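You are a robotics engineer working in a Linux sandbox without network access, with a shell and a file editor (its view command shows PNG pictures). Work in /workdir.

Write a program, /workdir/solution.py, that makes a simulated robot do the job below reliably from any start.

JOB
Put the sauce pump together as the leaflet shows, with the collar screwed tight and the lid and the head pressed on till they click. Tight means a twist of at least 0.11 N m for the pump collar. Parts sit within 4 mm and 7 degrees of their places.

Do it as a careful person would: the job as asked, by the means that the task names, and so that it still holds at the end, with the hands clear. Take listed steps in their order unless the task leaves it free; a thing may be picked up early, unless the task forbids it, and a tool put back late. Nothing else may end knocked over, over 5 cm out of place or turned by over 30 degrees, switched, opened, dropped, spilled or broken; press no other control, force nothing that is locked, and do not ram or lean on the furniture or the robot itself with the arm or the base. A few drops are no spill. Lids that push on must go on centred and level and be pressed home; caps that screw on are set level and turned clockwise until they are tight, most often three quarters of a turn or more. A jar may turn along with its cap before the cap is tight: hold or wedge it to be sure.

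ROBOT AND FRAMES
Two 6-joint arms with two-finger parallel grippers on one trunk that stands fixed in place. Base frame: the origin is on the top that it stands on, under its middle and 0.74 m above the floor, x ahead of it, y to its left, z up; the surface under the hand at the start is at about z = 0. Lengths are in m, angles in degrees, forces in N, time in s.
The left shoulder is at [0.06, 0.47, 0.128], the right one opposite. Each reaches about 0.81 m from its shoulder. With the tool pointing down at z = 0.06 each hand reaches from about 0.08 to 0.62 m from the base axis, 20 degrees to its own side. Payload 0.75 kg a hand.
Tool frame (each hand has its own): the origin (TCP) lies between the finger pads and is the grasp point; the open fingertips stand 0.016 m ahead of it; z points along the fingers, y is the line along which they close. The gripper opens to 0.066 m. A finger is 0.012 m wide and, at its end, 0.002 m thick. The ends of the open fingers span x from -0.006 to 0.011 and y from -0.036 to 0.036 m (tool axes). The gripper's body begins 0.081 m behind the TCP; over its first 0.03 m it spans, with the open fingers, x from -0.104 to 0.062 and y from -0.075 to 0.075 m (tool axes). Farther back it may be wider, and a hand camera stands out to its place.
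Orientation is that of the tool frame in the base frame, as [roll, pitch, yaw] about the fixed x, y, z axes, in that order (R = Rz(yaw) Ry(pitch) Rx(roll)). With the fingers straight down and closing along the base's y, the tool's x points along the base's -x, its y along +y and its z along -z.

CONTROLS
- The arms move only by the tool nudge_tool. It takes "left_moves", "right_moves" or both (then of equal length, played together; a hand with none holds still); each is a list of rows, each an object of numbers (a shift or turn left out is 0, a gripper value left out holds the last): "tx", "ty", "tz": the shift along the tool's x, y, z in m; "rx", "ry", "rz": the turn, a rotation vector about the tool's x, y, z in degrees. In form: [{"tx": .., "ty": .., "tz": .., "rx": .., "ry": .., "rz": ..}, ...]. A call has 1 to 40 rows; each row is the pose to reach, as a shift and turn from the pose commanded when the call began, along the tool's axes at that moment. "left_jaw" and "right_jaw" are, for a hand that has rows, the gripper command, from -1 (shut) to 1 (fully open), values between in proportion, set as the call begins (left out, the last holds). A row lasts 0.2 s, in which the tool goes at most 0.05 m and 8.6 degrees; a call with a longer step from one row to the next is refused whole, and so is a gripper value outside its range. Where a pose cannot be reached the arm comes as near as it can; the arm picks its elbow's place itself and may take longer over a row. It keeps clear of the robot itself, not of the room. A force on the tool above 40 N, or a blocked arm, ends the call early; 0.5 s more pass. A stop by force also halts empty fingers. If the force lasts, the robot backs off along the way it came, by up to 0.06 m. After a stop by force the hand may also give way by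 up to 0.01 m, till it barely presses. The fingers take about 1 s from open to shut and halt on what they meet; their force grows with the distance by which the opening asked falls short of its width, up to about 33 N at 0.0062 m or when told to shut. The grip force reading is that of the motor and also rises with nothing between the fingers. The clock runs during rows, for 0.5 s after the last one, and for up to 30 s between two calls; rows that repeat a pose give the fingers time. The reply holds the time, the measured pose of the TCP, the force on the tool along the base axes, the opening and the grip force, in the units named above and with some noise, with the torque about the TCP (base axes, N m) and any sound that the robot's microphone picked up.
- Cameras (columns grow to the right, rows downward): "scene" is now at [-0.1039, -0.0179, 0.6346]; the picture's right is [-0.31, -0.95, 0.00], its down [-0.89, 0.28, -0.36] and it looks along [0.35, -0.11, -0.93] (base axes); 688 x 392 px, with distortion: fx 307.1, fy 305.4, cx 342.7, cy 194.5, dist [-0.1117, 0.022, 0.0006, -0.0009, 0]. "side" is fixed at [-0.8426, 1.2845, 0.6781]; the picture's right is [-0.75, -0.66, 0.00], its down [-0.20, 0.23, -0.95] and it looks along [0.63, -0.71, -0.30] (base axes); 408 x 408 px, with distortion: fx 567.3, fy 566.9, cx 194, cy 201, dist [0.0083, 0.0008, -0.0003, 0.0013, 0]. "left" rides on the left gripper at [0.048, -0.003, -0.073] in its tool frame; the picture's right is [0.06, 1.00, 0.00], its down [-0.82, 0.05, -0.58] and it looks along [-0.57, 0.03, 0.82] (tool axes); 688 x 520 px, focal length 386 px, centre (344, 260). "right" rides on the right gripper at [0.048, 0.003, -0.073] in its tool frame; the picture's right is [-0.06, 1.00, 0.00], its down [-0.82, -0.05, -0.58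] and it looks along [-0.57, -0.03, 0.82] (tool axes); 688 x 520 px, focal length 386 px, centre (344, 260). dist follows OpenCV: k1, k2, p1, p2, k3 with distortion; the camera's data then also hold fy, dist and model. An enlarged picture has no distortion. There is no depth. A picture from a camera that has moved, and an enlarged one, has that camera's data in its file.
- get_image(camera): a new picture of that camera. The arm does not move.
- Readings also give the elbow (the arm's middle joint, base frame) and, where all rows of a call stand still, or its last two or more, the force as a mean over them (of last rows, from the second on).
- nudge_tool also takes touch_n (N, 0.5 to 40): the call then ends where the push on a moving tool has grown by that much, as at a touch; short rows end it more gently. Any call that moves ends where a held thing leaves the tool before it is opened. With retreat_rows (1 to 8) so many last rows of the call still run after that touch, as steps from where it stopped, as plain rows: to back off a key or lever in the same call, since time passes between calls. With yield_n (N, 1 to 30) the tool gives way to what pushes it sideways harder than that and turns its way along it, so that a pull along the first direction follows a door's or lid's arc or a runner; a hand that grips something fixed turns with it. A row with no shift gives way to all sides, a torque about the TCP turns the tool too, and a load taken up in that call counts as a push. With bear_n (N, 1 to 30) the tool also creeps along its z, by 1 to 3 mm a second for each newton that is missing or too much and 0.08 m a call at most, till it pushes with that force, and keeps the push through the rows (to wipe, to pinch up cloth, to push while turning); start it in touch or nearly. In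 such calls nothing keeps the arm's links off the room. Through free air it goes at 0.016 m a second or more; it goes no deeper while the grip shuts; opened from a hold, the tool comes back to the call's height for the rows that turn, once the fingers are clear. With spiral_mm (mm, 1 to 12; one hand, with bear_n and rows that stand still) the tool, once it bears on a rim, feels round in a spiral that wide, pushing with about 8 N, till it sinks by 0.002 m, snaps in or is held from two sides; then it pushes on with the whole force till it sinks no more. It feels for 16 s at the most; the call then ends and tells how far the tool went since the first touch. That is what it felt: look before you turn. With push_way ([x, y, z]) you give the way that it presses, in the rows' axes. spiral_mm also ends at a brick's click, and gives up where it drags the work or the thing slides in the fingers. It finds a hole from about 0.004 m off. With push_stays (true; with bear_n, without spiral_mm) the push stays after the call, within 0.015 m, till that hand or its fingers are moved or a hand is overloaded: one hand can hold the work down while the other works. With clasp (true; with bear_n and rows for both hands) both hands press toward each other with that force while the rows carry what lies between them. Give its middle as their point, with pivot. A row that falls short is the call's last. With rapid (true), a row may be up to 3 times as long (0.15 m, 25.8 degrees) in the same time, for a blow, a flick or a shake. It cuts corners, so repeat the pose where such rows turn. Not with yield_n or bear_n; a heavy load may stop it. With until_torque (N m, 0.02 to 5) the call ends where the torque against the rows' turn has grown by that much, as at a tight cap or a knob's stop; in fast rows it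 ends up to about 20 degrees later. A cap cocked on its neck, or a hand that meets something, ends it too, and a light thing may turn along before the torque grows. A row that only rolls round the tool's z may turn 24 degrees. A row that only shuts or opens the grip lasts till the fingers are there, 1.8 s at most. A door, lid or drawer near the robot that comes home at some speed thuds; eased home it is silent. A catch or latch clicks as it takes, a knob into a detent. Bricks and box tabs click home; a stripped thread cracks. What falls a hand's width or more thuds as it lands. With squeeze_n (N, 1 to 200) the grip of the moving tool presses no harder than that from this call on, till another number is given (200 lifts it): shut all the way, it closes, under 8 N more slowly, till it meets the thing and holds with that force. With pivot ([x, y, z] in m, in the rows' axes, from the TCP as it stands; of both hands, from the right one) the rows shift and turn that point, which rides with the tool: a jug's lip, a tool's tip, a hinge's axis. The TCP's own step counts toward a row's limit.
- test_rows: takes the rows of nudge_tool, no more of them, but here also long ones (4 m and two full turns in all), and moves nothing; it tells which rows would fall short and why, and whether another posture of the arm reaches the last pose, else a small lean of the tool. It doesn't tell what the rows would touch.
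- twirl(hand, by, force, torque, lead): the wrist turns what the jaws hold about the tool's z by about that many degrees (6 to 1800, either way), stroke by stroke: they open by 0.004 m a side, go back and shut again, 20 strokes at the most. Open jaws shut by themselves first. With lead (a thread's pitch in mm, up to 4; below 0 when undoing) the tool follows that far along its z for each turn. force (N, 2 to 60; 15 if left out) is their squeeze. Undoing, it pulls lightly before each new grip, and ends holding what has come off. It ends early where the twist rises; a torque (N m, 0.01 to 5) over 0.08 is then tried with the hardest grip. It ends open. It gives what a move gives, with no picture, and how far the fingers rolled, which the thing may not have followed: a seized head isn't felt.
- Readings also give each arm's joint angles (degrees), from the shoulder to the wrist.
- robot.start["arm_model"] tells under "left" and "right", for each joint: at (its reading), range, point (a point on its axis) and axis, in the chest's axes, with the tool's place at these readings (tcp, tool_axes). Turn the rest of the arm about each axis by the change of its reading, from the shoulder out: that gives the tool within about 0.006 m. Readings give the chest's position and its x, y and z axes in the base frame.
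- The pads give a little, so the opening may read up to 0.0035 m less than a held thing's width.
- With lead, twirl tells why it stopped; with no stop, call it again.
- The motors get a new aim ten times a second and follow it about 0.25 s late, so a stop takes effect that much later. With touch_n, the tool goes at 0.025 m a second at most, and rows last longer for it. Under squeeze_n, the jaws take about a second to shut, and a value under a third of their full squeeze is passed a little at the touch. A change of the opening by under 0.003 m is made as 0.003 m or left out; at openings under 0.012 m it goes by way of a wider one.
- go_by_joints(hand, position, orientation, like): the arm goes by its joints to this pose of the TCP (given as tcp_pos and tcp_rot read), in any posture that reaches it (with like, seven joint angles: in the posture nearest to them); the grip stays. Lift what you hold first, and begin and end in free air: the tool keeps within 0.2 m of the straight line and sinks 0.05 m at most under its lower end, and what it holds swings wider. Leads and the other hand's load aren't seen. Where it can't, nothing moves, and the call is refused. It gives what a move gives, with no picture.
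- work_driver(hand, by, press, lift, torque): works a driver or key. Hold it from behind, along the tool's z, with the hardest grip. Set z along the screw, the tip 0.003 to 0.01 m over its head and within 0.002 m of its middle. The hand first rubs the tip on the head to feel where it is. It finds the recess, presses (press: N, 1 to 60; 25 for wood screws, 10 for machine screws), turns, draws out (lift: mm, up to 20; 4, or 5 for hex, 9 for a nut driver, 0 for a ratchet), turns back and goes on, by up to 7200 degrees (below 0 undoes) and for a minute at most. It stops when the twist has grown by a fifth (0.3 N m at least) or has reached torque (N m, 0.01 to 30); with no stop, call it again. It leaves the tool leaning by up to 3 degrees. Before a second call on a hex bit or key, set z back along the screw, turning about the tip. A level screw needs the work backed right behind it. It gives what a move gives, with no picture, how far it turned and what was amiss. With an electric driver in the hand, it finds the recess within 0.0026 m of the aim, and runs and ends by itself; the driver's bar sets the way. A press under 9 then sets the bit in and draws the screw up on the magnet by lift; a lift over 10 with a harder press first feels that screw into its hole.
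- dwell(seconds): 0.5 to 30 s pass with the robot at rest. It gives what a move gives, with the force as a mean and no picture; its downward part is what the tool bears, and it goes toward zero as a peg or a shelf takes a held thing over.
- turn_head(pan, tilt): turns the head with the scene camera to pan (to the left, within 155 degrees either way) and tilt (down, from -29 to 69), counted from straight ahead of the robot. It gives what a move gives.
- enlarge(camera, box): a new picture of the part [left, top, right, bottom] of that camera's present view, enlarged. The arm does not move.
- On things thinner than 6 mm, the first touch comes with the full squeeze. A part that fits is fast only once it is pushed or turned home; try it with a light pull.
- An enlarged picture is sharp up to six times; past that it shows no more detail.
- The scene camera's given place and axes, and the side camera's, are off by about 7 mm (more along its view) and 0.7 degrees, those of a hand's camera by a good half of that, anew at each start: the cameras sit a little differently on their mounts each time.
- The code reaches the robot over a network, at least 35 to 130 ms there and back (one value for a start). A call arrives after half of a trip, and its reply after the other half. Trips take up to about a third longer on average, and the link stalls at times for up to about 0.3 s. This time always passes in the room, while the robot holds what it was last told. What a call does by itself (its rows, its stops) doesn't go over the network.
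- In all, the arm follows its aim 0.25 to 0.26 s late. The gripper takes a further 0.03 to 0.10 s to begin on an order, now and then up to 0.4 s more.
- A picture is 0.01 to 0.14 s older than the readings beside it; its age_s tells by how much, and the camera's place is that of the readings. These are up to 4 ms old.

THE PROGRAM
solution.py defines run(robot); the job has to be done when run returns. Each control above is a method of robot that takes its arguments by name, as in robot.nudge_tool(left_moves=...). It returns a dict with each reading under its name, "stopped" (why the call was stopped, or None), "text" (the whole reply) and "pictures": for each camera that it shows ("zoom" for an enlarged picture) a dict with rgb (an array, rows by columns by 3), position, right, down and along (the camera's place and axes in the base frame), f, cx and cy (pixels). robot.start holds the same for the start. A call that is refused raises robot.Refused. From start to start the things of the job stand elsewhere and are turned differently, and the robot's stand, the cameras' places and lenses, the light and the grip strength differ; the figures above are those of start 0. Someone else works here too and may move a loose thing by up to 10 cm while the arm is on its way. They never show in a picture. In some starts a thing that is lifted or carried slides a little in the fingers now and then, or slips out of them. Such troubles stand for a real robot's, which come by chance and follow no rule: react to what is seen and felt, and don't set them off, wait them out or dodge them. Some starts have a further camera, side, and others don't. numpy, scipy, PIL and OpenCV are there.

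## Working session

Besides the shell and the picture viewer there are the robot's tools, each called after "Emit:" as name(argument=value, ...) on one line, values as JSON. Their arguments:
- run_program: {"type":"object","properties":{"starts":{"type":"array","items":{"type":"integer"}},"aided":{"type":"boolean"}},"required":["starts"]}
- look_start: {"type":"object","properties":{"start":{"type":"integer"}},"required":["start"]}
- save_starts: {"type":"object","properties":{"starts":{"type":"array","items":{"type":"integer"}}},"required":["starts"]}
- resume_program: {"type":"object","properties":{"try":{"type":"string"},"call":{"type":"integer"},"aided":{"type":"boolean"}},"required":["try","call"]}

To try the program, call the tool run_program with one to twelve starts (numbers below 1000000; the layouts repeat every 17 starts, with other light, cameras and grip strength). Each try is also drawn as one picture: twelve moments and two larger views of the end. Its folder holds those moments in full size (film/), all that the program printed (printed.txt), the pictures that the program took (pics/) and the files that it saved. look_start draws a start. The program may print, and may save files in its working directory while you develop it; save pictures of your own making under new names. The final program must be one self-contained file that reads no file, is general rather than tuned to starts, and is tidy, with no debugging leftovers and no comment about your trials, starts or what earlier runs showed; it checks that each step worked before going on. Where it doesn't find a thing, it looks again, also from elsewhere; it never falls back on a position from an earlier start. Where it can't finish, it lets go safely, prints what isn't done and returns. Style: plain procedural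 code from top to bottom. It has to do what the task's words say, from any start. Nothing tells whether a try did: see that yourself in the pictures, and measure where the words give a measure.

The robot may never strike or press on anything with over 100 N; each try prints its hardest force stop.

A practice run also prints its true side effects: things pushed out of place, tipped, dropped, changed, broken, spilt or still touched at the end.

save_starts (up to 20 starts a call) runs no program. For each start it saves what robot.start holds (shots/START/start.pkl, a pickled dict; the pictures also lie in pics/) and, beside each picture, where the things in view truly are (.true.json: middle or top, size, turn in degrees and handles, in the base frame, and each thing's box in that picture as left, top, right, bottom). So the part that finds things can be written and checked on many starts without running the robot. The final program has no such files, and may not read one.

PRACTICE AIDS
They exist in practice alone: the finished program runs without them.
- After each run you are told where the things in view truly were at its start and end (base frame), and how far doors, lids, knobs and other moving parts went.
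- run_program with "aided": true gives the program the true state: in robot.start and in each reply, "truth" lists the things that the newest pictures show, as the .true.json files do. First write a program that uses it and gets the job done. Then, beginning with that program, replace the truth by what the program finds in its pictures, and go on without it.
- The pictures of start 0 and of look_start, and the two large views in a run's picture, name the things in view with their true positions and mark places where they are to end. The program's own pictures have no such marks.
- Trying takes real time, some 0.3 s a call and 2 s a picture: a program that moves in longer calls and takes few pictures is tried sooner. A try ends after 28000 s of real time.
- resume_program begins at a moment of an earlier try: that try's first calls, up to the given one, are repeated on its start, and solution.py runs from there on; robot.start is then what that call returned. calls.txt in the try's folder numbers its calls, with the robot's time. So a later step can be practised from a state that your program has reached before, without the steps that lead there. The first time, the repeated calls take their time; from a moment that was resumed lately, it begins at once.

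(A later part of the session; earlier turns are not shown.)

```bash
cd /workdir; cat src/55_paths.py src/30_vision.py
```

```text
# ---------------------------------------------------------------- keeping clear

AMPLE = 0.05  # wider gaps all count alike
SPARE = np.r_[np.zeros(FINGER_COUNT), np.full(len(PALM), 4 * MM), np.full(10, 12 * MM)]


def parked(hand):
    return np.array([-25 * SIDE[hand], -22, 100, 0, 100, 0]) * DEG


def clearance(hand, q, width, skip=()):
    """For each set of joints, the least gap between the arm, with what it holds, and all else."""
    centres, radii = arm_spheres(hand, q, width)
    radii = radii + SPARE
    for name in set(family(hand)) - set(skip):
        load = apply(forward(hand, q) @ inv(world(hand)) @ world(name), SKIN[name])
        centres, radii = np.concatenate([centres, load], 1), np.r_[radii, np.zeros(len(SKIN[name]))]
    P, radii = centres.reshape(-1, 3), np.tile(radii, len(q))
    distance = np.min([WALL - np.abs(P[:, 1]), back_wall() - P[:, 0], floor_distance(P) + 1.5 * MM], 0)
    for name in present([*skip, *family(hand)]):
        near = np.nonzero(norm(P - middle_of(name), axis=1) < SIZE[name] + radii + AMPLE)[0]
        distance[near] = np.minimum(distance[near], thing_distance(name, apply(inv(world(name)), P[near])))
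    if OTHER[hand] not in skip:
        others, sizes = arm_now(OTHER[hand])
        near = np.nonzero(box_distance(np.array([others.min(0), others.max(0)]), P) < radii + 2 * AMPLE)[0]
        distance[near] = np.minimum(distance[near], (cdist(P[near], others) - sizes - SPARE).min(1))
    return (distance - radii).reshape(len(q), -1).min(1).clip(None, AMPLE)


def find_path(hand, goal, margin):
    """A path of joints that keeps a margin, which may narrow toward its ends. Edges are checked only when needed."""
    width, ends = ARMS[hand]['width'], np.array([ARMS[hand]['q'], goal])
    tools, gaps = forward(hand, ends), clearance(hand, ends, width)

    def clear(q):
        away = cdist(forward(hand, q)[:, :3, 3], tools[:, :3, 3])
        return clearance(hand, q, width) >= (gaps - 0.002 + 10 * margin * (away - 0.01).clip(0)).min(1).clip(None, margin)

    near = np.repeat(tools, 60, 0)
    near[:, :3, 3] += RNG.uniform(0, 0.15, (120, 1)) * UP - RNG.uniform(0, 0.08, (120, 1)) * near[:, :3, 2]
    mixed = RNG.dirichlet(np.full(3, 0.5), 300) @ [*ends, parked(hand)] + RNG.normal(size=(300, 6)) * 15 * DEG
    nodes = np.vstack([inverse(hand, near), mixed, parked(hand)])
    nodes = nodes[joint_margin(nodes) > 0]
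    nodes = np.vstack([ends, nodes[clear(nodes)]])
    lengths = cdist(*[nodes * [1, 1, 0.8, 0.3, 0.4, 0.2]] * 2) + 0.05
    checked, tolls = set(), np.zeros(len(nodes))
    for _ in range(400):
        total, before = dijkstra(lengths + tolls + tolls[:, None], indices=1, return_predecessors=True)
        if np.isinf(total[0]):
            break
        route = [0]
        while route[-1] != 1:
            route.append(before[route[-1]])
        for a, b in set(zip(route, route[1:])) - checked:
            if not clear(np.linspace(nodes[a], nodes[b], 3 + int(lengths[a, b] / 0.025))).all():
                lengths[a, b] = lengths[b, a] = np.inf
                tolls[[a, b]] += 0.06 * (np.array([a, b]) > 1)
                break
            checked.add((a, b))
        else:
            return nodes[route[1:]]
    return None


def travel(robot, hand, goal):
    if np.abs(goal - ARMS[hand]['q']).max() < 1.5 * DEG:
        return
    for margin in (0.045, 0.032, 0.02, 0.02, 0.02, 0.02):
        path = find_path(hand, goal, margin)
        if path is not None:
            drive(robot, hand, path)
            return
    raise Setback(f'there is no clear way for the {hand} arm')


def strain(hand, tools):
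    """How awkward each run of poses (second last axis) is for the arm: infinite if it cannot make it. With the joints."""
    q = inverse(hand, tools)
    margin = joint_margin(q).min(-1)
    able = (margin > 2 * DEG) & (np.ptp(q, axis=-2).max(-1) < 50 * DEG)
    cost = 0.06 / (np.abs(margin) + 0.03) + 0.12 * np.abs(q[..., 0, 3]) + 0.04 * np.abs(q[..., 0, 5])
    return np.where(able, cost, np.inf), q


def crowding(hand, q, widths, skip=()):
    """How tight each run of joints is for the arm: infinite if it touches something."""
    gap = np.zeros(len(q))
    for width in np.unique(widths):
        same = np.broadcast_to(widths == width, len(q))
        gap[same] = clearance(hand, q[same].reshape(-1, 6), width, skip).reshape(same.sum(), -1).min(1)
    return np.where(gap > 1.5 * MM, 2.5 * MM / (np.abs(gap) + 1e-6), np.inf)


# ---------------------------------------------------------------- fitting shapes to pictures

FINGER_LINES = np.array([[(9.28, 33, 15.6), (-0.8, 33, 15.68)], [(-0.8, 33, 15.68), (-10.2, 33, -40)],
                         [(9.28, 33, 15.6), (19.16, 33, -25)], [(9.28, 34.3, 15.6), (19.5, 44.84, -25)]]) * MM


def solid_edges(at, profile, eye, spacing):
    eye, steps = eye - at, np.diff(profile, axis=0)
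    normals = unit(steps[:, ::-1] * [1, -1])
    rows = []
    for i, (r, z) in enumerate(profile[:-1]):
        step = max(spacing * norm(eye - z * UP), MM)
        if r > 0:
            angle = np.linspace(0, 2 * np.pi, max(8, int(2 * np.pi * r / step)), endpoint=False)
            n = unit(normals[i] + normals[i - 1])
            rows.append(np.broadcast_arrays(angle, r, 0, z, 0, 1, 0, n[0], 0, n[1]))
        n, count = normals[i], int(norm(steps[i] * [1, norm(eye[:2]) / norm(eye)]) / step)
        cosine = (n @ profile[i] - n[1] * eye[2]) / (n[0] * norm(eye[:2]) + 1e-9)
        if n[0] > 0.2 and abs(cosine) < 1 and count:
            t = (np.arange(count) + 0.5) / count
            for sign in (1, -1):
                angle = np.arctan2(eye[1], eye[0]) + sign * np.arccos(cosine)
                rows.append(np.broadcast_arrays(angle, r + t * steps[i, 0], 0, z + t * steps[i, 1],
                                                steps[i, 0], 0, steps[i, 1], n[0], 0, n[1]))
    rows = np.hstack(rows).T
    out = rows[:, 1:].reshape(-1, 3, 3) @ spin(2, -rows[:, 0])
    out[:, 0] += at
    return out


def wire_edges(line, radius, eye):
    middle, along = (line[1:] + line[:-1]) / 2, np.diff(line, axis=0)
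    side = unit(np.cross(along, eye - middle))
    return np.vstack([np.stack([middle + s * radius * side, along, 3 * s * side], 1) for s in (1, -1)])


def line_edges(lines, middle, step):
    rows = []
    for a, b in lines:
        points = np.linspace(a, b, int(norm(b - a) / step) + 2)[1:-1]
        rows.append(np.stack(np.broadcast_arrays(points, b - a, np.sign((a + b) / 2 - middle)), 1))
    return np.vstack(rows)


def ball_edges(sight):
    """The silhouette of the shiny ball and, while it lies on the table, the horizon that it mirrors."""
    angle = np.linspace(0, 2 * np.pi, 40, endpoint=False)
    level = np.c_[np.cos(angle), np.sin(angle), 0 * angle]
    across = unit(np.cross(sight, (0.3, 0.5, 0.1)))
    curves = [level[:, :2] @ [across, np.cross(sight, across)]]
    if FRAMES['ball'][0] is None:
        curves.append(unit(level + sight))
    return np.vstack([np.stack([6.5 * MM * n, np.roll(n, 1, 0) - np.roll(n, -1, 0), n], 1) for n in curves])


def edges(name, eye, spacing):
    """Place, direction and outward normal of points on the creases and the silhouette of a thing, an angle apart."""
    step = max(spacing * norm(eye), MM)
    if name in SIDE:
        return line_edges(np.vstack([FINGER_LINES, FINGER_LINES * [1, -1, 1]]), 0, step)
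    if name == 'spring':
        return wire_edges(apply(world('coil'), HELIX), 0.7 * MM, eye)
    if name == 'ball':
        return ball_edges(unit(eye))
    rows = [solid_edges(at, profile, eye, spacing) for at, profile in SOLIDS.get(name, ())]
    if name == 'head':
        rows.append(wire_edges(np.linspace(SPOUT[:-1], SPOUT[1:], 3, False, axis=1).reshape(-1, 3), SPOUT_RADIUS, eye))
    if name in BOXES:
        corners = np.c_[tuple(grid(*BOXES[name].T))]
        lines = [(corners[i], corners[i | bit]) for i in range(8) for bit in (1, 2, 4) if not i & bit]
        rows.append(line_edges(lines, BOXES[name].mean(0), 2 * step))
    return np.vstack(rows)


def make_view(rgb, f, centre, camera):
    smooth = cv2.GaussianBlur(16 * np.sqrt(rgb.astype(np.float32) + 6), (0, 0), 1.0)
    gx, gy = (cv2.Sobel(smooth, cv2.CV_32F, dx, 1 - dx, ksize=1, scale=0.5) for dx in (1, 0))
    xx, xy, yy = (cv2.transform(a * b, np.ones((1, 3))) for a, b in ((gx, gx), (gx, gy), (gy, gy)))
    power = xx + yy
    floor = 14 * max(1.0, float(np.median(power[::4, ::4])))
    way = (cv2.phase(xx - yy, 2 * xy) * (24 / np.pi)).astype(np.uint8) % 48
    return dict(rgb=rgb, f=f, centre=np.array(centre) - 0.5, camera=camera, smooth=smooth, way=way,
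                strength=power / (power + floor), size=np.array(rgb.shape[1::-1]))


def view_of(picture, camera):
    return make_view(picture['rgb'], picture['f'], (picture['cx'], picture['cy']), camera)


def project(view, P):
    local = apply(inv(world(view['camera'])), P)
    return view['f'] * local[..., :2] / local[..., 2:].clip(0.01) + view['centre']


def unproject(view, pixels, height):
    """Where the rays through the pixels come down to a height."""
    T = world(view['camera'])
    rays = np.c_[(pixels - view['centre']) / view['f'], np.ones(len(pixels))] @ T[:3, :3].T
    return T[:3, 3] + rays * (height - T[2, 3]) / rays[:, 2:].clip(None, -0.02)


def outline(view, name, spacing=6, skip=()):
    """The edge points of a thing that should show in the view: places, pixels and pixel normals."""
    T, eye = world(name), world(view['camera'])[:3, 3]
    rows = edges(name, apply(inv(T), eye), spacing / view['f']) @ T[:3, :3].T
    P = rows[:, 0] + T[:3, 3]
    pixels = project(view, P)
    shown = np.all((pixels > 3) & (pixels < view['size'] - 4), 1)
    if name not in SIDE:
        shown[shown] = ~hidden((P + 0.0003 * rows[:, 2])[shown], eye, ('spring', 'ball', *skip), view.get('arms'))
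    along = unit(project(view, P + 1e-4 * unit(rows[:, 1])) - pixels)
    return P[shown], pixels[shown], along[shown, ::-1] * [1, -1]


def free_outline(view, name, spacing=6):
    """The outline of a thing with what it carries, as if nothing else stood in the way."""
    outlines = [outline(view, other, spacing, set(FRAMES) - set(family(name))) for other in family(name)]
    return [np.vstack(column) for column in zip(*outlines)]


def share_in_sight(view, name):
    return sum(len(outline(view, other)[0]) for other in family(name)) / (len(free_outline(view, name)[0]) + 1)


def sensitivity(view, name, P, free):
    """How the pixels of points on a thing move when the free frames move by their doubt."""
    T = world(view['camera'])
    local = apply(inv(T), P)
    A = view['f'] / local[:, 2:, None] * (T[:3, :2].T - local[:, :2, None] / local[:, 2:, None] * T[:3, 2])
    blocks = []
    for frame, doubt in free.items():
        sign = (frame in ancestry(name)) - (frame in ancestry(view['camera']))
        blocks.append(sign * np.dstack([A, np.cross((P - world(frame)[:3, 3])[:, None], A)]) @ doubt)
    return np.dstack(blocks)


def window(image, corner, size, shrink):
    """A part of an image, shrunk, with zeros where it passes the border."""
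    part = cv2.warpAffine(image, np.c_[np.eye(2), -corner], [int(s * shrink) for s in size], flags=cv2.INTER_NEAREST)
    return cv2.resize(part, [int(s) for s in size], interpolation=cv2.INTER_AREA) if shrink > 1 else part


def edge_maps(view, corner, size, shrink):
    """For each of twelve directions, how much edge runs across it in a window of the view."""
    way, strength = (window(view[key], corner, size * shrink, 1) for key in ('way', 'strength'))
    gain = np.cos((np.arange(256) + 0.5) * np.pi / 48 - np.arange(12)[:, None] * np.pi / 12) ** 24 - 0.12
    return [cv2.resize(cv2.LUT(way, g) * strength, [int(s) for s in size], interpolation=cv2.INTER_AREA)
            for g in gain.astype(np.float32)]


def soften(maps, blur):
    return np.sqrt(np.stack([cv2.GaussianBlur(m, (0, 0), blur) for m in maps]).clip(0) + 0.005)


def direction_of(normals):
    return np.round(np.arctan2(normals[:, 1], normals[:, 0]) * 12 / np.pi).astype(int) % 12


def search(view, pixels, normals, J):
    """The step, in units of doubt, that lays the points best on edges; found from coarse to fine."""
    pick = RNG.permutation(len(pixels))[:200]
    pixels, ways, J = pixels[pick], direction_of(normals[pick]), J[pick].reshape(-1, J.shape[2])
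    _, spread, basis = np.linalg.svd(J / np.sqrt(len(pick)), full_matrices=False)
    if spread[0] < 2:
        return np.zeros(J.shape[1])
    spread, basis = spread[spread > 0.5], basis[spread > 0.5]
    corner = (pixels.min(0) - 4 * spread[0] - 8).clip(-8).astype(int)
    size = (np.minimum(pixels.max(0) + 4 * spread[0], view['size']) + 8 - corner).astype(int) // 2
    maps, moves = edge_maps(view, corner, size, 2), (basis @ J.T).astype(np.float32)
    blur = max(1.6, spread[0] / 10)
    steps = RNG.normal(size=(3000, len(spread))) * 1.3 * (spread > blur)
    steps[0] = 0
    while True:
        soft = soften(maps, blur / 2)
        at = (pixels - corner + 0.5).astype(np.float32) + (steps.astype(np.float32) @ moves).reshape(len(steps), -1, 2)
        column, row = (at / 2).astype(np.int32).clip(0, size - 1).transpose(2, 0, 1)
        score = soft[ways, row, column].mean(1)
        best = steps[np.argsort(0.004 * (steps ** 2).sum(1) - score / score.max())[:30]]
        if blur < 1.5:
            return best[0] @ basis
        jitter = RNG.normal(size=(900, len(spread))) * np.minimum(0.8 * blur / spread, 0.5)
        jitter[::30] = 0
        steps, blur = np.repeat(best, 30, 0) + jitter, 0.65 * blur


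def edge_offsets(view, pixels, normals, reach):
    """Offsets of the edges met along each point's normal, and how much each is to be believed."""
    s = np.arange(-reach - 1, reach + 1.25, 0.5)
    strips = []
    for side in (-2, 0, 2):
        at = pixels[:, None] + side * normals[:, None, ::-1] * [1, -1] + s[:, None] * normals[:, None]
        strips.append(cv2.remap(view['smooth'], at.astype(np.float32), None, cv2.INTER_LINEAR, None, cv2.BORDER_REPLICATE))
    mean = sum(strips) / 3
    slope = norm(mean[:, 2:] - mean[:, :-2], axis=2)
    askew = norm(strips[0] - strips[2], axis=2)[:, 2:-2] / 4
    left, middle, right = slope[:, :-2], slope[:, 1:-1], slope[:, 2:]
    offset = s[2:-2] + 0.25 * np.clip((left - right) / np.minimum(left - 2 * middle + right, -1e-6), -1, 1)
    peak = (middle >= left) & (middle > right) & (middle > 1.2)
    return offset, peak * middle ** 2 / (middle ** 2 + 12 + 6 * askew ** 2)


def model(view, names, free):
    rows = [(name, *outline(view, name)) for name in names]
    return (np.vstack([row[2] for row in rows]), np.vstack([row[3] for row in rows]),
            np.vstack([sensitivity(view, name, P, free) for name, P, _, _ in rows]))


def refine(models, tolerance, pull, information):
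    """One round of robust least squares on (view, pixels, normals, sensitivity); gives step, information, matches."""
    found = [edge_offsets(view, pixels, normals, int(3 * tolerance + 1)) for view, pixels, normals, _ in models]
    offset, belief = (np.vstack(column) for column in zip(*found))
    J = np.vstack([np.einsum('ij,ijk->ik', normals, J) for _, _, normals, J in models])
    step = np.zeros(J.shape[1])
    for _ in range(6):
        weight = belief * np.exp(-0.5 * ((offset - (J @ step)[:, None]) / tolerance) ** 2)
        weight /= (weight.sum(1, keepdims=True) + 0.15) * (2 * tolerance) ** 2
        total = information + J.T @ (J * weight.sum(1, keepdims=True))
        step = np.linalg.solve(total, J.T @ (weight * offset).sum(1) + pull)
    match = (belief * np.exp(-0.5 * ((offset - (J @ step)[:, None]) / 1.2) ** 2)).max(1)
    return step, total, [part.mean() for part in np.split(match, np.cumsum([len(m[1]) for m in models])[:-1])]


def fit(views, groups, doubts, information=None):
    """Moves frames till the groups of things lie on their edges in all views.

    doubts gives for each frame that may move how far off it may be, as (mm, degrees) along and about its
    parent's axes; information is what an earlier fit of the same frames has left. The result tells for each view
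    and group what share of its edges was found (NaN if it is out of sight), and the information that is left now.
    """
    free = {name: np.kron(np.eye(2), world(FRAMES[name][0])[:3, :3]) * np.r_[np.ones(3) * mm * MM, np.ones(3) * deg * DEG]
            for name, (mm, deg) in sorted(doubts.items(), key=lambda item: len(ancestry(item[0])))}
    start = {name: FRAMES[name] for name in free}

    def move_to(x):
        for name, step in zip(free, x.reshape(-1, 6)):
            FRAMES[name] = start[name]
            put(name, shifted(world(name), free[name] @ step), start[name][0])
        return x

    x = np.zeros(6 * len(free))
    prior = information = np.eye(len(x)) if information is None else information
    quality, pairs = np.full((len(views), len(groups)), np.nan), []
    for i, j in np.ndindex(quality.shape):
        pixels, normals, J = model(views[i], groups[j], free)
        if len(pixels) < 15:
            continue
        before, root, total = x, np.linalg.cholesky(inv(information)), information
        x, quality[i, j] = move_to(x + root @ search(views[i], pixels, normals, J @ root)), 0
        for tolerance in (2.5, 1.4):
            found = views[i], *model(views[i], groups[j], free)
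            if len(found[1]):
                step, total, (quality[i, j],) = refine([found], tolerance, information @ (before - x), information)
                x = move_to(x + step)
        if quality[i, j] > 0.2:
            information, pairs = total, pairs + [(i, j)]
        else:
            x = move_to(before)
    for tolerance in (1.1, 0.7):
        models = {(i, j): (views[i], *model(views[i], groups[j], free)) for i, j in pairs}
        models = {pair: found for pair, found in models.items() if len(found[1])}
        if models:
            step, information, quality[tuple(zip(*models))] = refine(list(models.values()), tolerance, -prior @ x, prior)
            x = move_to(x + step)
    return quality, information
```

```bash
cd /workdir; cat src/40_find.py; cat build.py; cat dev/dbg.py
```

```text
# ---------------------------------------------------------------- finding things

COLOUR = {'leaflet': 'white', 'works board': 'grey', 'cap board': 'grey', 'pot': 'white', 'lid': 'black',
          'collar': 'brown', 'head': 'brown', 'barrel': 'white', 'plunger': 'red or white', 'spring': 'glint', 'ball': 'sparkle'}
FLAT = ('leaflet', *BOARDS, 'pot')
WALL = 0.61
LIKE_ENOUGH = 0.25
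LIKE_FROM_NEAR = 0.33
MISSED = {}  # part -> the place where it was believed to be and was not


def back_wall():
    return world('leaflet')[0, 3] + 0.19 if 'leaflet' in FRAMES else 0.6


def ramp(value, zero, one):
    return np.clip((value - zero) / (one - zero), 0, 1)


def colour_maps(view):
    """How well each pixel suits each colour, judged against the wood of the table around it."""
    if 'colours' not in view:
        red, green, blue = cv2.split(np.log(cv2.GaussianBlur(view['rgb'], (0, 0), 1.0).astype(np.float32) + 8))
        warm, yellow = red - green, green - blue
        wood = (warm > 0.1) & (yellow > 0.2) & (green > np.log(50))
        wood[0, 0] = True
        warm, yellow = warm - np.median(warm[wood]), yellow - np.median(yellow[wood])
        wood = (wood & (np.abs(warm) < 0.09) & (np.abs(yellow) < 0.12)).astype(np.float32)
        total, weight = (cv2.GaussianBlur(cv2.resize(m, (64, 48), interpolation=cv2.INTER_AREA), (0, 0), 3)
                         for m in (green * wood, wood))
        light = green - cv2.resize((total + 1e-3 * total.mean()) / (weight + 1e-3 * weight.mean() + 1e-12), view['size'])
        plain = ramp(warm + yellow, -0.2, -0.4) * view['rgb'].any(2)
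        corners = np.sqrt(cv2.cornerMinEigenVal(cv2.cvtColor(view['smooth'], cv2.COLOR_RGB2GRAY), 5).clip(0))
        table, patches = np.zeros_like(wood), cv2.findNonZero(cv2.erode(wood, np.ones((7, 7))))
        if patches is not None:
            cv2.fillConvexPoly(table, cv2.convexHull(patches), 1)
        white = plain * ramp(light, -0.15, 0.15)
        view['colours'] = {
            'white': white, 'red or white': np.maximum(white, ramp(warm, 0.35, 0.6)),
            'black': plain * ramp(light, -0.6, -0.9), 'grey': plain * ramp(light, 0.15, -0.05) * ramp(light, -1.0, -0.7),
            'brown': ramp(warm, 0.02, 0.12) * ramp(warm, 0.6, 0.4) * ramp(light, -0.2, -0.45),
            'glint': ramp(corners, 2, 6), 'sparkle': ramp(corners, 3, 8), 'table': table}
    return view['colours']


def colour_of(view, name):
    """How well each pixel suits a thing, or the lid that it carries."""
    return np.max([colour_maps(view)[COLOUR[other]] for other in [name, *family(name)[:2]]], 0)


def resting_axes(name):
    """The ways in which a thing can lie or stand."""
    yaw, flip = spin(2, np.arange(0, 360, 12) * DEG), spin(1, np.array([0, np.pi]))
    side = yaw @ spin(1, np.pi / 2)
    return {'leaflet': spin(2, np.arange(-16, 17, 4) * DEG) @ spin(1, 30 * DEG),
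            'works board': spin(2, np.arange(0, 360, 5) * DEG), 'cap board': spin(2, np.arange(0, 360, 5) * DEG),
            'pot': flip[:1], 'ball': flip[:1], 'lid': flip, 'spring': [flip[0], *side[:15]],
            'collar': [*flip, *side[::2], *yaw[::5] @ spin(1, 14 * DEG)],
            'barrel': [flip[0], *side, *yaw[::2] @ spin(1, 70 * DEG)], 'plunger': [flip[0], *side],
            'head': [*yaw, *yaw @ flip[1], *side @ spin(2, 78 * DEG), *side @ spin(2, -78 * DEG)]}[name]


def rest_on_ray(view, name, axes, pixel):
    """The pose of a thing that rests on the table or a board with its middle seen at the pixel."""
    points = (SKIN[name] - MIDDLE[name]) @ axes.T
    height = 0.008 * (name == 'leaflet') - points[:, 2].min()
    place = unproject(view, pixel[None], height + 0.008)[0]
    if name in FLAT or floor_distance(place * [1, 1, 0] + 0.009 * UP) > 0.002:
        place = unproject(view, pixel[None], height)[0]
    return pose(place - axes @ MIDDLE[name], axes)


def open_ground(view, name):
    """Where the view shows table that no known thing covers, on a coarse grid of pixels."""
    pixels = np.c_[tuple(grid(*[np.arange(2, n, 5) for n in view['size']]))]
    P = unproject(view, pixels, 0.0095)
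    far = 1.5 if name == 'leaflet' else back_wall() - 0.02
    free = (np.abs(P[:, 1]) < np.where(P[:, 0] < 0.1, 0.36, WALL - 0.03)) & (P[:, 0] > -0.2) & (P[:, 0] < far)
    free[free] = ~hidden(P[free], world(view['camera'])[:3, 3], () if name == 'ball' else BOARDS)
    if name in FLAT:
        free &= floor_distance(P) > 0.005
    if name in MISSED and view['camera'] == 'scene camera':
        free &= norm((P - MISSED[name])[:, :2], axis=1) > SIZE[name]
    free = cv2.erode(free.reshape(len(np.unique(pixels[:, 0])), -1).T.astype(np.float32), np.ones((3, 3)))
    free = cv2.resize(free, view['size'], interpolation=cv2.INTER_NEAREST)
    return free * colour_maps(view)['table'] if view['camera'] == 'scene camera' and name != 'leaflet' else free


def colour_peaks(view, name, colour, count):
    """The pixels around which there is most of the colour, and the size of the thing there in pixels."""
    T = world(view['camera'])
    blur = SIZE[name] * view['f'] / T[2, 3] / 2.5
    shrink = max(1, int(blur / 2))
    amount = cv2.GaussianBlur(window(colour, np.zeros(2), view['size'] // shrink, shrink), (0, 0), blur / shrink)
    rows, columns = np.nonzero((amount == cv2.dilate(amount, np.ones((9, 9)))) & (amount > max(0.03, 0.2 * amount.max())))
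    pixels = (np.c_[columns, rows][np.argsort(-amount[rows, columns])[:count]] + 0.5) * shrink
    return zip(pixels, SIZE[name] * view['f'] / (apply(inv(T), unproject(view, pixels, 0.02))[:, 2]))


def guesses(view, name, colour):
    """Scored poses from sliding the outline, in every resting way, about each peak of the colour."""
    found = []
    for peak, radius in colour_peaks(view, name, colour, 6):
        shrink, reach = max(2, int(radius / 16)), 16
        half = int(1.6 * radius / shrink) + reach + 2
        corner, size = (peak - half * shrink).astype(int), np.array([2 * half] * 2)
        maps = np.concatenate([soften(edge_maps(view, corner, size, shrink), 0.8), [window(colour, corner, size, shrink)]])
        slides = np.lib.stride_tricks.sliding_window_view(maps, (2 * reach + 1,) * 2, (1, 2))

        def mean_over(planes, pixels):
            column, row = (((pixels - corner) / shrink).astype(int) - reach).clip(0, slides.shape[1] - 1).T
            return slides[planes, row, column].mean(0)

        for axes in resting_axes(name):
            put(name, rest_on_ray(view, name, axes, peak))
            _, pixels, normals = free_outline(view, name, radius / 10)
            if len(pixels) > 10:
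                inside = project(view, apply(world(name), MIDDLE[name] + 0.8 * (SKIN[name] - MIDDLE[name])))
                score = 2 * mean_over(direction_of(normals), pixels) + mean_over(12, inside)
                offset = (np.array(np.unravel_index(score.argmax(), score.shape))[::-1] - reach) * shrink
                found.append((score.max(), rest_on_ray(view, name, axes, peak + offset)))
    return [T for _, T in sorted(found, key=lambda guess: -guess[0])]


def gleam(view):
    """Credit, up to about 1, for how much brighter than all around it the ball is, which mirrors the ceiling."""
    place = world('ball')[:3, 3]
    spot = np.c_[tuple(grid(*[np.linspace(-2, 2, 41)] * 2))]
    pixels = project(view, place) + spot * SIZE['ball'] * view['f'] / apply(inv(world(view['camera'])), place)[2]
    column, row = pixels.round().astype(int).clip(0, view['size'] - 1).T
    blue, distance = view['rgb'][row, column, 2] + 10.0, norm(spot, axis=1)
    ratio = np.percentile(blue[distance < 0.9], 95) / np.percentile(blue[(distance > 1.3) & (distance < 2)], 99.5)
    return np.clip(ratio, 0.5, 1.7) / 1.2 - 0.3


def likeness(view, name, quality, colour):
    """The share of edges found, marked down where the colour is wrong or much of the thing is hidden."""
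    if name == 'ball':
        quality *= gleam(view)
    column, row = project(view, apply(world(name), MIDDLE[name] + 0.7 * (SKIN[name] - MIDDLE[name]))).astype(int).clip(
        0, view['size'] - 1).T
    return np.nan_to_num(quality) * ramp(share_in_sight(view, name), 0, 0.7) * ramp(colour[row, column].mean(), -0.1, 0.3)


def lower_to_floor(view, name):
    """Slides a thing along its line of sight till it rests on the table or, if it is small, on a board."""
    T = world(name)
    ray = unit(apply(T, MIDDLE[name]) - world(view['camera'])[:3, 3])
    for _ in range(3):
        P = apply(T, SKIN[name])
        T = pose(ray * (P[:, 2] - 0.008 * (name == 'leaflet') if name in FLAT else floor_distance(P)).min()) @ T
    put(name, T)


def best_fit(view, name, poses, doubt, colour):
    """Fits a thing from each of the poses and keeps the best; gives its likeness."""
    results = [(0, pose())]
    for T in poses:
        put(name, T)
        quality = fit([view], [family(name)], {name: doubt})[0][0, 0]
        results.append((likeness(view, name, quality, colour), world(name)))
    score, T = max(results, key=lambda result: result[0])
    put(name, T)
    return score


def find(view, name):
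    """Searches the whole view for a thing, with what it carries, and tells whether it was found."""
    before, colour = dict(FRAMES), colour_of(view, name)
    put(name, pose(-UP))
    colour = colour * open_ground(view, name)
    doubt = ((6, 6, 6), (0, 0, 2.5)) if name in FLAT else (3, 0 if name == 'ball' else 6)
    score = best_fit(view, name, guesses(view, name, colour)[:6], doubt, colour)
    if name == 'spring' and score:
        score = best_fit(view, name, world(name) @ pose(axes=spin(2, np.arange(8) * np.pi / 4)), (2, 4), colour)
    lower_to_floor(view, name)
    if name not in FLAT and score:
        score = best_fit(view, name, [world(name)], ((1, 1, 0.3), 0 if name == 'ball' else 3), colour)
    found = score >= (LIKE_ENOUGH if view['camera'] == 'scene camera' else LIKE_FROM_NEAR)
    if not found:
        del FRAMES[name]
        FRAMES.update(before)
    return found


def forget(name):
    MISSED[name] = middle_of(name)
    del FRAMES[name]


import glob,sys
s=''.join(open(f).read() for f in sorted(glob.glob('/workdir/src/[0-9]*.py'))).rstrip()+'\n'
open('/workdir/dev/sol.py','w').write(s)
for a in sys.argv[1:]:
    if a!='final': s+='\n\n'+open(f'/workdir/dev/{a}.py').read()
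if len(sys.argv)>1: open('/workdir/solution.py','w').write(s)
import pickle,time,sys,os,copy,traceback,functools
np.set_printoptions(precision=1,suppress=True,linewidth=200)
_LOG=open('log.txt','w'); _T0=time.time(); _S=dict(clock=0,n=0,calls=0,truth={},depth=0,pics=[])
_NAME={'sauce pot':'pot','pot lid':'lid','pump barrel':'barrel','valve ball':'ball','pump spring':'spring','pump plunger':'plunger','pump collar':'collar','pump head':'head'}
def _log(*a): print('%4.0f/%4.0f c%d'%(_S['clock'],time.time()-_T0,_S['calls']),' '*_S['depth'],*a,file=_LOG,flush=True)
def _short(v):
    if isinstance(v,(str,bool,int,np.integer)) or v is None: return str(v)
    if isinstance(v,float): return '%.3f'%v
    if isinstance(v,(tuple,list)) and len(v)<4: return '('+','.join(_short(x) for x in v)+')'
    return '_'
_SAVE='fetch insert screw_collar hand_over install'.split()
def _trace(n):
    f=globals().get(n)
    if f is None: return
    def g(*a,**k):
        if n in _SAVE: pickle.dump((FRAMES,ARMS,LENSES,CLICKED),open('s%04d.pkl'%_S['calls'],'wb'))
        _log(n,*[s for s in map(_short,a) if s!='_']); _S['depth']+=1; t=time.process_time()
        try: r=f(*a,**k)
        except Setback as e:
            raise
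        finally: _S['depth']-=1
        if r is not None and _short(r)!='_': _log(' ->',n,_short(r),'cpu %.1f'%(time.process_time()-t))
        return r
    globals()[n]=g
for _n in 'survey make_room point_spout fetch insert close_on press hand_over plan_handover hunt screw_collar read_label recover is_seated set_down install sink line_up clear_away lift find_in_fingers'.split(): _trace(_n)
def _overlay(v,names,q):
    im=(255*(v['rgb'][:,:,::-1]/255.)**0.75).astype(np.uint8).copy()
    for n in names:
        for p in outline(v,n,9)[1]: cv2.circle(im,tuple(int(a) for a in p*8),8,(0,255,0),-1,cv2.LINE_AA,3)
    cv2.putText(im,v['camera']+' '+q,(4,14),0,0.5,(0,255,255)); out=np.zeros((520,688,3),np.uint8); out[:im.shape[0],:im.shape[1]]=im[:520,:688]; return out
_observe=observe
def observe(views,name,doubt=(0,0),others=()):
    before={k:world(k) for k in FRAMES}; _S['n']+=1; t=time.process_time()
    pickle.dump((dict(FRAMES),copy.deepcopy(ARMS),[(v['camera'],v['f'],v['centre'],cv2.imencode('.jpg',v['rgb'],[1,93])[1]) for v in views],name,(doubt,others)),open('o%03d.pkl'%_S['n'],'wb')); pickle.dump(_S['truth'],open('t%03d.pkl'%_S['n'],'wb'))
    Q=_observe(views,name,doubt,others); q=Q[name]; t=time.process_time()-t
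    mv=lambda k:(lambda w:'%s %s %.1f'%(k,w[:3]*1000,norm(w[3:])/DEG))(twist_between(before[k]@pose(MIDDLE.get(k,0*UP)),world(k)@pose(MIDDLE.get(k,0*UP))))
    tr=_S['truth'].get(name); err='' if not tr or name=='head' else 'err %s'%((apply(world(name),MIDDLE[name])-tr['centre']-(name!='pot')*(apply(world('pot'),MIDDLE['pot'])-_S['truth']['pot']['centre']))*1000)
    _log('obs',_S['n'],name,np.round(q*100).astype(int),'pot',np.round(Q.get('pot',0*q)*100).astype(int),'|',' | '.join(mv(k) for k in dict.fromkeys((name,'left','right','pot')) if k in before and norm(before[k]-world(k))>1e-5),err)
    cv2.imwrite('o%03d.jpg'%_S['n'],np.hstack([_overlay(v,present(FIXED),'%d %s %.2f'%(_S['n'],name,x)) for v,x in zip(views,q)]),[1,80])
    return Q
_best_fit=best_fit
def best_fit(view,name,*a):
    r=_best_fit(view,name,*a); _S['score']=r; return r
_find=find
def find(view,name):
    r=_find(view,name); tr=_S['truth'].get(name)
    _log('find',name,r,'%.2f'%_S['score'],*([apply(world(name),MIDDLE[name])*1000,'lean %.0f'%(lean(world(name))/DEG)] if r else []),*(['true',tr['centre'],tr['tilt']] if tr else []))
    if not r or view['camera']!='scene camera': _S['n']+=1; pickle.dump((dict(FRAMES),copy.deepcopy(ARMS),[(view['camera'],view['f'],view['centre'],cv2.imencode('.jpg',view['rgb'],[1,93])[1])],name,None),open('o%03d.pkl'%_S['n'],'wb')); _log('  saved',_S['n'])
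    return r
_label=label_direction
def label_direction(views):
    r=_label(views); _S['n']+=1; pickle.dump((dict(FRAMES),copy.deepcopy(ARMS),[(v['camera'],v['f'],v['centre'],cv2.imencode('.jpg',v['rgb'],[1,93])[1]) for v in views],'label',None),open('o%03d.pkl'%_S['n'],'wb'))
    _log('LABEL',_S['n'],'%.0f'%(r/DEG),'true',_S['truth'].get('pot',{'yaw':np.nan})['yaw']-90); return r
_roll=roll
def roll(robot,hand,degrees,step,**o):
    r=_roll(robot,hand,degrees,step,**o); t=_S['truth']
    if degrees>0: _log('roll %.1f q6 %.1f'%(degrees,ARMS[hand]['q'][5]/DEG),'M',r[hand+'_moment'],*(['collar',t['collar']['centre'][2],t['collar']['yaw'],'lid',t['lid']['yaw'],'pot',t['pot']['yaw']] if t else []))
    return r
_settle=settle
def settle(robot,hand,tool,point,weights):
    c=_S['calls']; e=miss(hand,tool,point); _settle(robot,hand,tool,point,weights); f=miss(hand,tool,point)
    _log('settle',hand,e[:3]*1000,'%.1f'%(norm(e[3:])/DEG),'->',f[:3]*1000,'%.1f'%(norm(f[3:])/DEG),'in',_S['calls']-c)
_drive=drive
def drive(robot,hand,path,pace=0.033,push=0.0,free=True):
    a=world(hand); _S['path']=path; r=_drive(robot,hand,path,pace,push,free); g=forward(hand,path[-1])
    if push or pace>0.03 and free: _log('drive',hand,'n%d'%len(path),'push %.0f'%push,'want',(g-a)[:3,3]*1000,'short',(g-world(hand))[:3,3]*1000,'F',r[hand+'_ft_force'],'w %.1f'%(r[hand+'_width']*1000),*(['q',np.degrees(path[-1]).round()] if free else ['z',[_S['truth'].get(n,{'centre':[0]*3})['centre'][2] for n in family(hand)]]))
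    return r
_is_seated=is_seated
def is_seated(robot,name):
    r=_is_seated(robot,name)
    if name in FRAMES: o=twist_between(seat(name,FITS[name][3]*MM),world(name)); _log('SEAT',name,r,o[:3]*1000,o[3:]/DEG)
    return r
_print=print
def print(*a,**k):
    if 'file' in k: return _print(*a,**k)
    if str(a[0]).startswith('Setback'):
        _S['setbacks']=_S.get('setbacks',0)+1; _log('##',str(a[0])[:150])
        if not isinstance(sys.exc_info()[1],Setback): _log('## EXC',traceback.format_exc())
    else: _print(*a)
class _Robot:
    def __init__(s,r): s.r=r; s.start=r.start; s.Refused=r.Refused
    def __getattr__(s,n):
        def call(**k):
            r=getattr(s.r,n)(**k); _S['calls']+=1; _S['clock']=r.get('clock',_S['clock'])
            for t in r.get('truth',()):
                if t['name'] in _NAME:
                    m=_NAME[t['name']]; o=_S['truth'].get(m); _S['truth'][m]=t
                    if m not in ('ball','spring','collar') and not (m in FRAMES and holder(m)) and (o is None or norm(np.subtract(o['centre'],t['centre']))>0.0015 or abs(o['tilt']-t['tilt'])>1.5 or abs(o['yaw']-t['yaw'])>3) and _S['calls']>20: _log('   truth',m,t['centre'],'yaw',t['yaw'],'tilt',t['tilt'])
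            extra=[l for l in r.get('text','').split('\n') if n not in('enlarge','get_image') and l and not l.startswith(('clock','left_','right_','chest','head pan','stops so far','left joints','right joints'))]
            if extra or r.get('stopped'): _log('   TEXT',n,extra,r.get('stopped'))
            if any(x.endswith('_jaw') for x in k): _log('jaws',{x:round(v,2) for x,v in k.items() if not x.endswith('moves')},r['left_width'],r['right_width'])
            return r
        return call
_run=run
def run(robot):
    try: globals().get('experiment',_run)(_Robot(robot))
    except Exception: _log(traceback.format_exc()); print(traceback.format_exc()[-200:])
    _log('FINAL',*['%s %s y%s t%s;'%(k,t['centre'],t['yaw'],t['tilt']) for k,t in _S['truth'].items()]); _log('END'); print('real %.0f s, setbacks %d'%(time.time()-_T0,_S.get('setbacks',0)))
```

```bash
cd /workdir; python3 build.py dbg; python3 -c "import ast;ast.parse(open('solution.py').read())"
```

```text
(no output)
```

Emit:
run_program(starts=[310,327,344], aided=true)

```text
start 310: the program ran to its end; ended at 812 s after 507 calls; force stops 0; side effects: none; picture: runs/028_start310/film.png
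truly, at the start (base frame, m): sauce pot middle [0.262, -0.002, 0.059], turned 104.0 degrees; pump barrel middle [0.275, -0.115, 0.032], turned 25.0 degrees; valve ball middle [0.172, -0.319, 0.015], turned 6.0 degrees; pump spring middle [0.369, -0.119, 0.01], turned 153.0 degrees; pump plunger middle [0.203, -0.303, 0.058], turned -85.0 degrees; pot lid middle [0.315, 0.17, 0.028], turned -90.0 degrees; pump collar middle [0.117, 0.206, 0.023], turned 130.0 degrees; pump head middle [0.185, 0.128, 0.024], turned -90.0 degrees; sauce pump leaflet middle [0.501, -0.107, 0.133], turned -92.0 degrees; sauce pump cap board middle [0.255, 0.17, 0.009], turned -90.0 degrees; sauce pump works board middle [0.249, -0.258, 0.017], turned -85.0 degrees
truly, at the end (base frame, m): sauce pot middle [0.262, -0.001, 0.059], turned 104.0 degrees; pump barrel middle [0.262, -0.001, 0.094], turned 60.0 degrees; valve ball middle [0.262, -0.001, 0.041], turned -67.0 degrees; pump spring middle [0.263, -0.001, 0.089], turned 54.0 degrees; pump plunger middle [0.263, -0.001, 0.176], turned 153.0 degrees; pot lid middle [0.262, -0.001, 0.124], turned -121.0 degrees; pump collar middle [0.262, -0.001, 0.148], turned -146.0 degrees; pump head middle [0.287, 0.005, 0.227], turned 105.0 degrees; sauce pump works board middle [0.249, -0.259, 0.017], turned -85.0 degrees; sauce pump cap board middle [0.255, 0.17, 0.009], turned -90.0 degrees; label feeder middle [0.226, 0.64, 0.038], turned -90.0 degrees; sauce pump leaflet middle [0.501, -0.107, 0.133], turned -92.0 degrees
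The sauce pump is put together.
real 1228 s, setbacks 0

start 327: the program ran to its end; ended at 801 s after 530 calls; force stops 0; side effects: none; picture: runs/028_start327/film.png
truly, at the start (base frame, m): sauce pot middle [0.262, -0.002, 0.059], turned 104.0 degrees; pump barrel middle [0.275, -0.115, 0.032], turned 25.0 degrees; valve ball middle [0.172, -0.32, 0.015], turned 6.0 degrees; pump spring middle [0.369, -0.119, 0.01], turned 153.0 degrees; pump plunger middle [0.203, -0.303, 0.058], turned -85.0 degrees; pot lid middle [0.315, 0.17, 0.028], turned -90.0 degrees; pump collar middle [0.117, 0.205, 0.023], turned 130.0 degrees; pump head middle [0.186, 0.128, 0.024], turned -90.0 degrees; sauce pump leaflet middle [0.5, -0.107, 0.133], turned -92.0 degrees; sauce pump cap board middle [0.255, 0.17, 0.009], turned -90.0 degrees; sauce pump works board middle [0.249, -0.258, 0.017], turned -85.0 degrees
truly, at the end (base frame, m): sauce pot middle [0.262, -0.002, 0.059], turned 104.0 degrees; pump barrel middle [0.263, -0.003, 0.094], turned -177.0 degrees; pump spring middle [0.262, -0.003, 0.089], turned -55.0 degrees; pump plunger middle [0.262, -0.003, 0.176], turned 149.0 degrees; pot lid middle [0.262, -0.002, 0.124], turned -121.0 degrees; pump collar middle [0.262, -0.002, 0.148], turned 130.0 degrees; pump head middle [0.286, 0.002, 0.229], turned 103.0 degrees; sauce pump works board middle [0.249, -0.259, 0.017], turned -85.0 degrees; sauce pump cap board middle [0.255, 0.17, 0.009], turned -90.0 degrees; label feeder middle [0.226, 0.64, 0.038], turned -90.0 degrees; sauce pump leaflet middle [0.5, -0.107, 0.133], turned -92.0 degrees
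The sauce pump is put together.
real 1266 s, setbacks 0

start 344: the program ran to its end; ended at 824 s after 546 calls; force stops 0; side effects: none; picture: runs/028_start344/film.png
truly, at the start (base frame, m): sauce pot middle [0.262, -0.002, 0.059], turned 104.0 degrees; pump barrel middle [0.275, -0.115, 0.032], turned 25.0 degrees; pump spring middle [0.369, -0.119, 0.01], turned 153.0 degrees; pump plunger middle [0.203, -0.303, 0.058], turned -85.0 degrees; pot lid middle [0.315, 0.17, 0.028], turned -90.0 degrees; pump collar middle [0.117, 0.206, 0.023], turned 130.0 degrees; pump head middle [0.185, 0.128, 0.024], turned -90.0 degrees; label feeder middle [0.226, 0.64, 0.038], turned -90.0 degrees; sauce pump works board middle [0.249, -0.258, 0.017], turned -85.0 degrees; sauce pump leaflet middle [0.501, -0.107, 0.133], turned -92.0 degrees; sauce pump cap board middle [0.255, 0.17, 0.009], turned -90.0 degrees
truly, at the end (base frame, m): sauce pot middle [0.262, -0.002, 0.059], turned 104.0 degrees; pump barrel middle [0.262, -0.003, 0.094], turned 50.0 degrees; pump plunger middle [0.262, -0.003, 0.176], turned 155.0 degrees; pot lid middle [0.262, -0.002, 0.124], turned -106.0 degrees; pump collar middle [0.262, -0.002, 0.148], turned 168.0 degrees; pump head middle [0.285, 0.003, 0.228], turned 105.0 degrees; sauce pump works board middle [0.249, -0.258, 0.017], turned -85.0 degrees; sauce pump cap board middle [0.255, 0.17, 0.009], turned -90.0 degrees; label feeder middle [0.226, 0.64, 0.038], turned -90.0 degrees; sauce pump leaflet middle [0.501, -0.107, 0.133], turned -92.0 degrees
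The sauce pump is put together.
real 1304 s, setbacks 0
```

```bash
cd /workdir; for s in 310 327 344; do echo == $s; awk '/install barrel/,/install ball/' runs/028_start$s/log.txt | grep -E "sink|jaws|truth|SEAT|##" | cut -c1-170; done; awk 'length>130' dev/sol.py | wc -l; awk '{print length}' dev/sol.py | sort -n | tail -3; python3 -m pyflakes dev/sol.py 2>&1 | head
```

```text
== 310
 112/ 142 c88     jaws {'right_jaw': 0.33} 0.047 0.044
 119/ 150 c93        truth barrel [0.276, -0.115, 0.034] yaw 24.0 tilt 75
 119/ 150 c93     jaws {'right_jaw': -1.0, 'squeeze_n': 200} 0.047 0.0249
 141/ 186 c109    sink barrel 0.007
 145/ 194 c113    sink barrel 0.027
 149/ 201 c117    sink barrel 0.047
 154/ 210 c121    sink barrel 0.068
 158/ 220 c125    sink barrel 0.088
 164/ 226 c127       truth barrel [0.263, -0.002, 0.094] yaw 61.0 tilt 0
 164/ 226 c127    jaws {'right_jaw': 0.64} 0.047 0.0538
 170/ 235 c132   SEAT barrel True [0.5 0.3 0.1] [ 0.4  0.  -0. ]
== 327
  96/ 126 c80     jaws {'right_jaw': 0.33} 0.0468 0.044
 107/ 135 c88        truth barrel [0.276, -0.115, 0.034] yaw 24.0 tilt 75
 107/ 135 c88     jaws {'right_jaw': -1.0, 'squeeze_n': 200} 0.0468 0.0248
 126/ 163 c99      jaws {'left_jaw': 0.33} 0.0437 0.0248
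 135/ 174 c106      jaws {'left_jaw': -1.0, 'squeeze_n': 200} 0.0276 0.0248
 136/ 175 c107     jaws {'right_jaw': 0.02} 0.0276 0.0338
 166/ 220 c127    sink barrel 0.007
 171/ 228 c132    sink barrel 0.029
 176/ 237 c136    sink barrel 0.050
 179/ 245 c140    sink barrel 0.072
 183/ 253 c144    sink barrel 0.094
 187/ 261 c148    sink barrel 0.115
 192/ 266 c150    jaws {'left_jaw': 0.64} 0.0536 0.0338
 198/ 274 c155   SEAT barrel True [0.3 0.6 0.2] [-0.2 -0.   0. ]
== 344
 111/ 142 c95     jaws {'right_jaw': 0.33} 0.0467 0.044
 128/ 155 c107        truth barrel [0.275, -0.115, 0.035] yaw 22.0 tilt 75
 128/ 155 c107     jaws {'right_jaw': -1.0, 'squeeze_n': 200} 0.0467 0.0248
 145/ 183 c117      jaws {'left_jaw': 0.33} 0.0439 0.0248
 152/ 193 c123      jaws {'left_jaw': -1.0, 'squeeze_n': 200} 0.0277 0.0248
 154/ 194 c124     jaws {'right_jaw': 0.02} 0.0277 0.0338
 190/ 250 c152    sink barrel 0.007
 193/ 256 c156    sink barrel 0.029
 198/ 265 c160    sink barrel 0.050
 201/ 272 c164    sink barrel 0.072
 205/ 279 c168    sink barrel 0.094
 209/ 288 c172    sink barrel 0.115
 214/ 292 c174       truth barrel [0.262, -0.002, 0.094] yaw 51.0 tilt 0
 214/ 292 c174    jaws {'left_jaw': 0.64} 0.0536 0.0338
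 222/ 301 c179   SEAT barrel True [-0.1  0.3  0.2] [0.4 0.  0. ]
1
129
130
136
python3.13: No module named pyflakes
```

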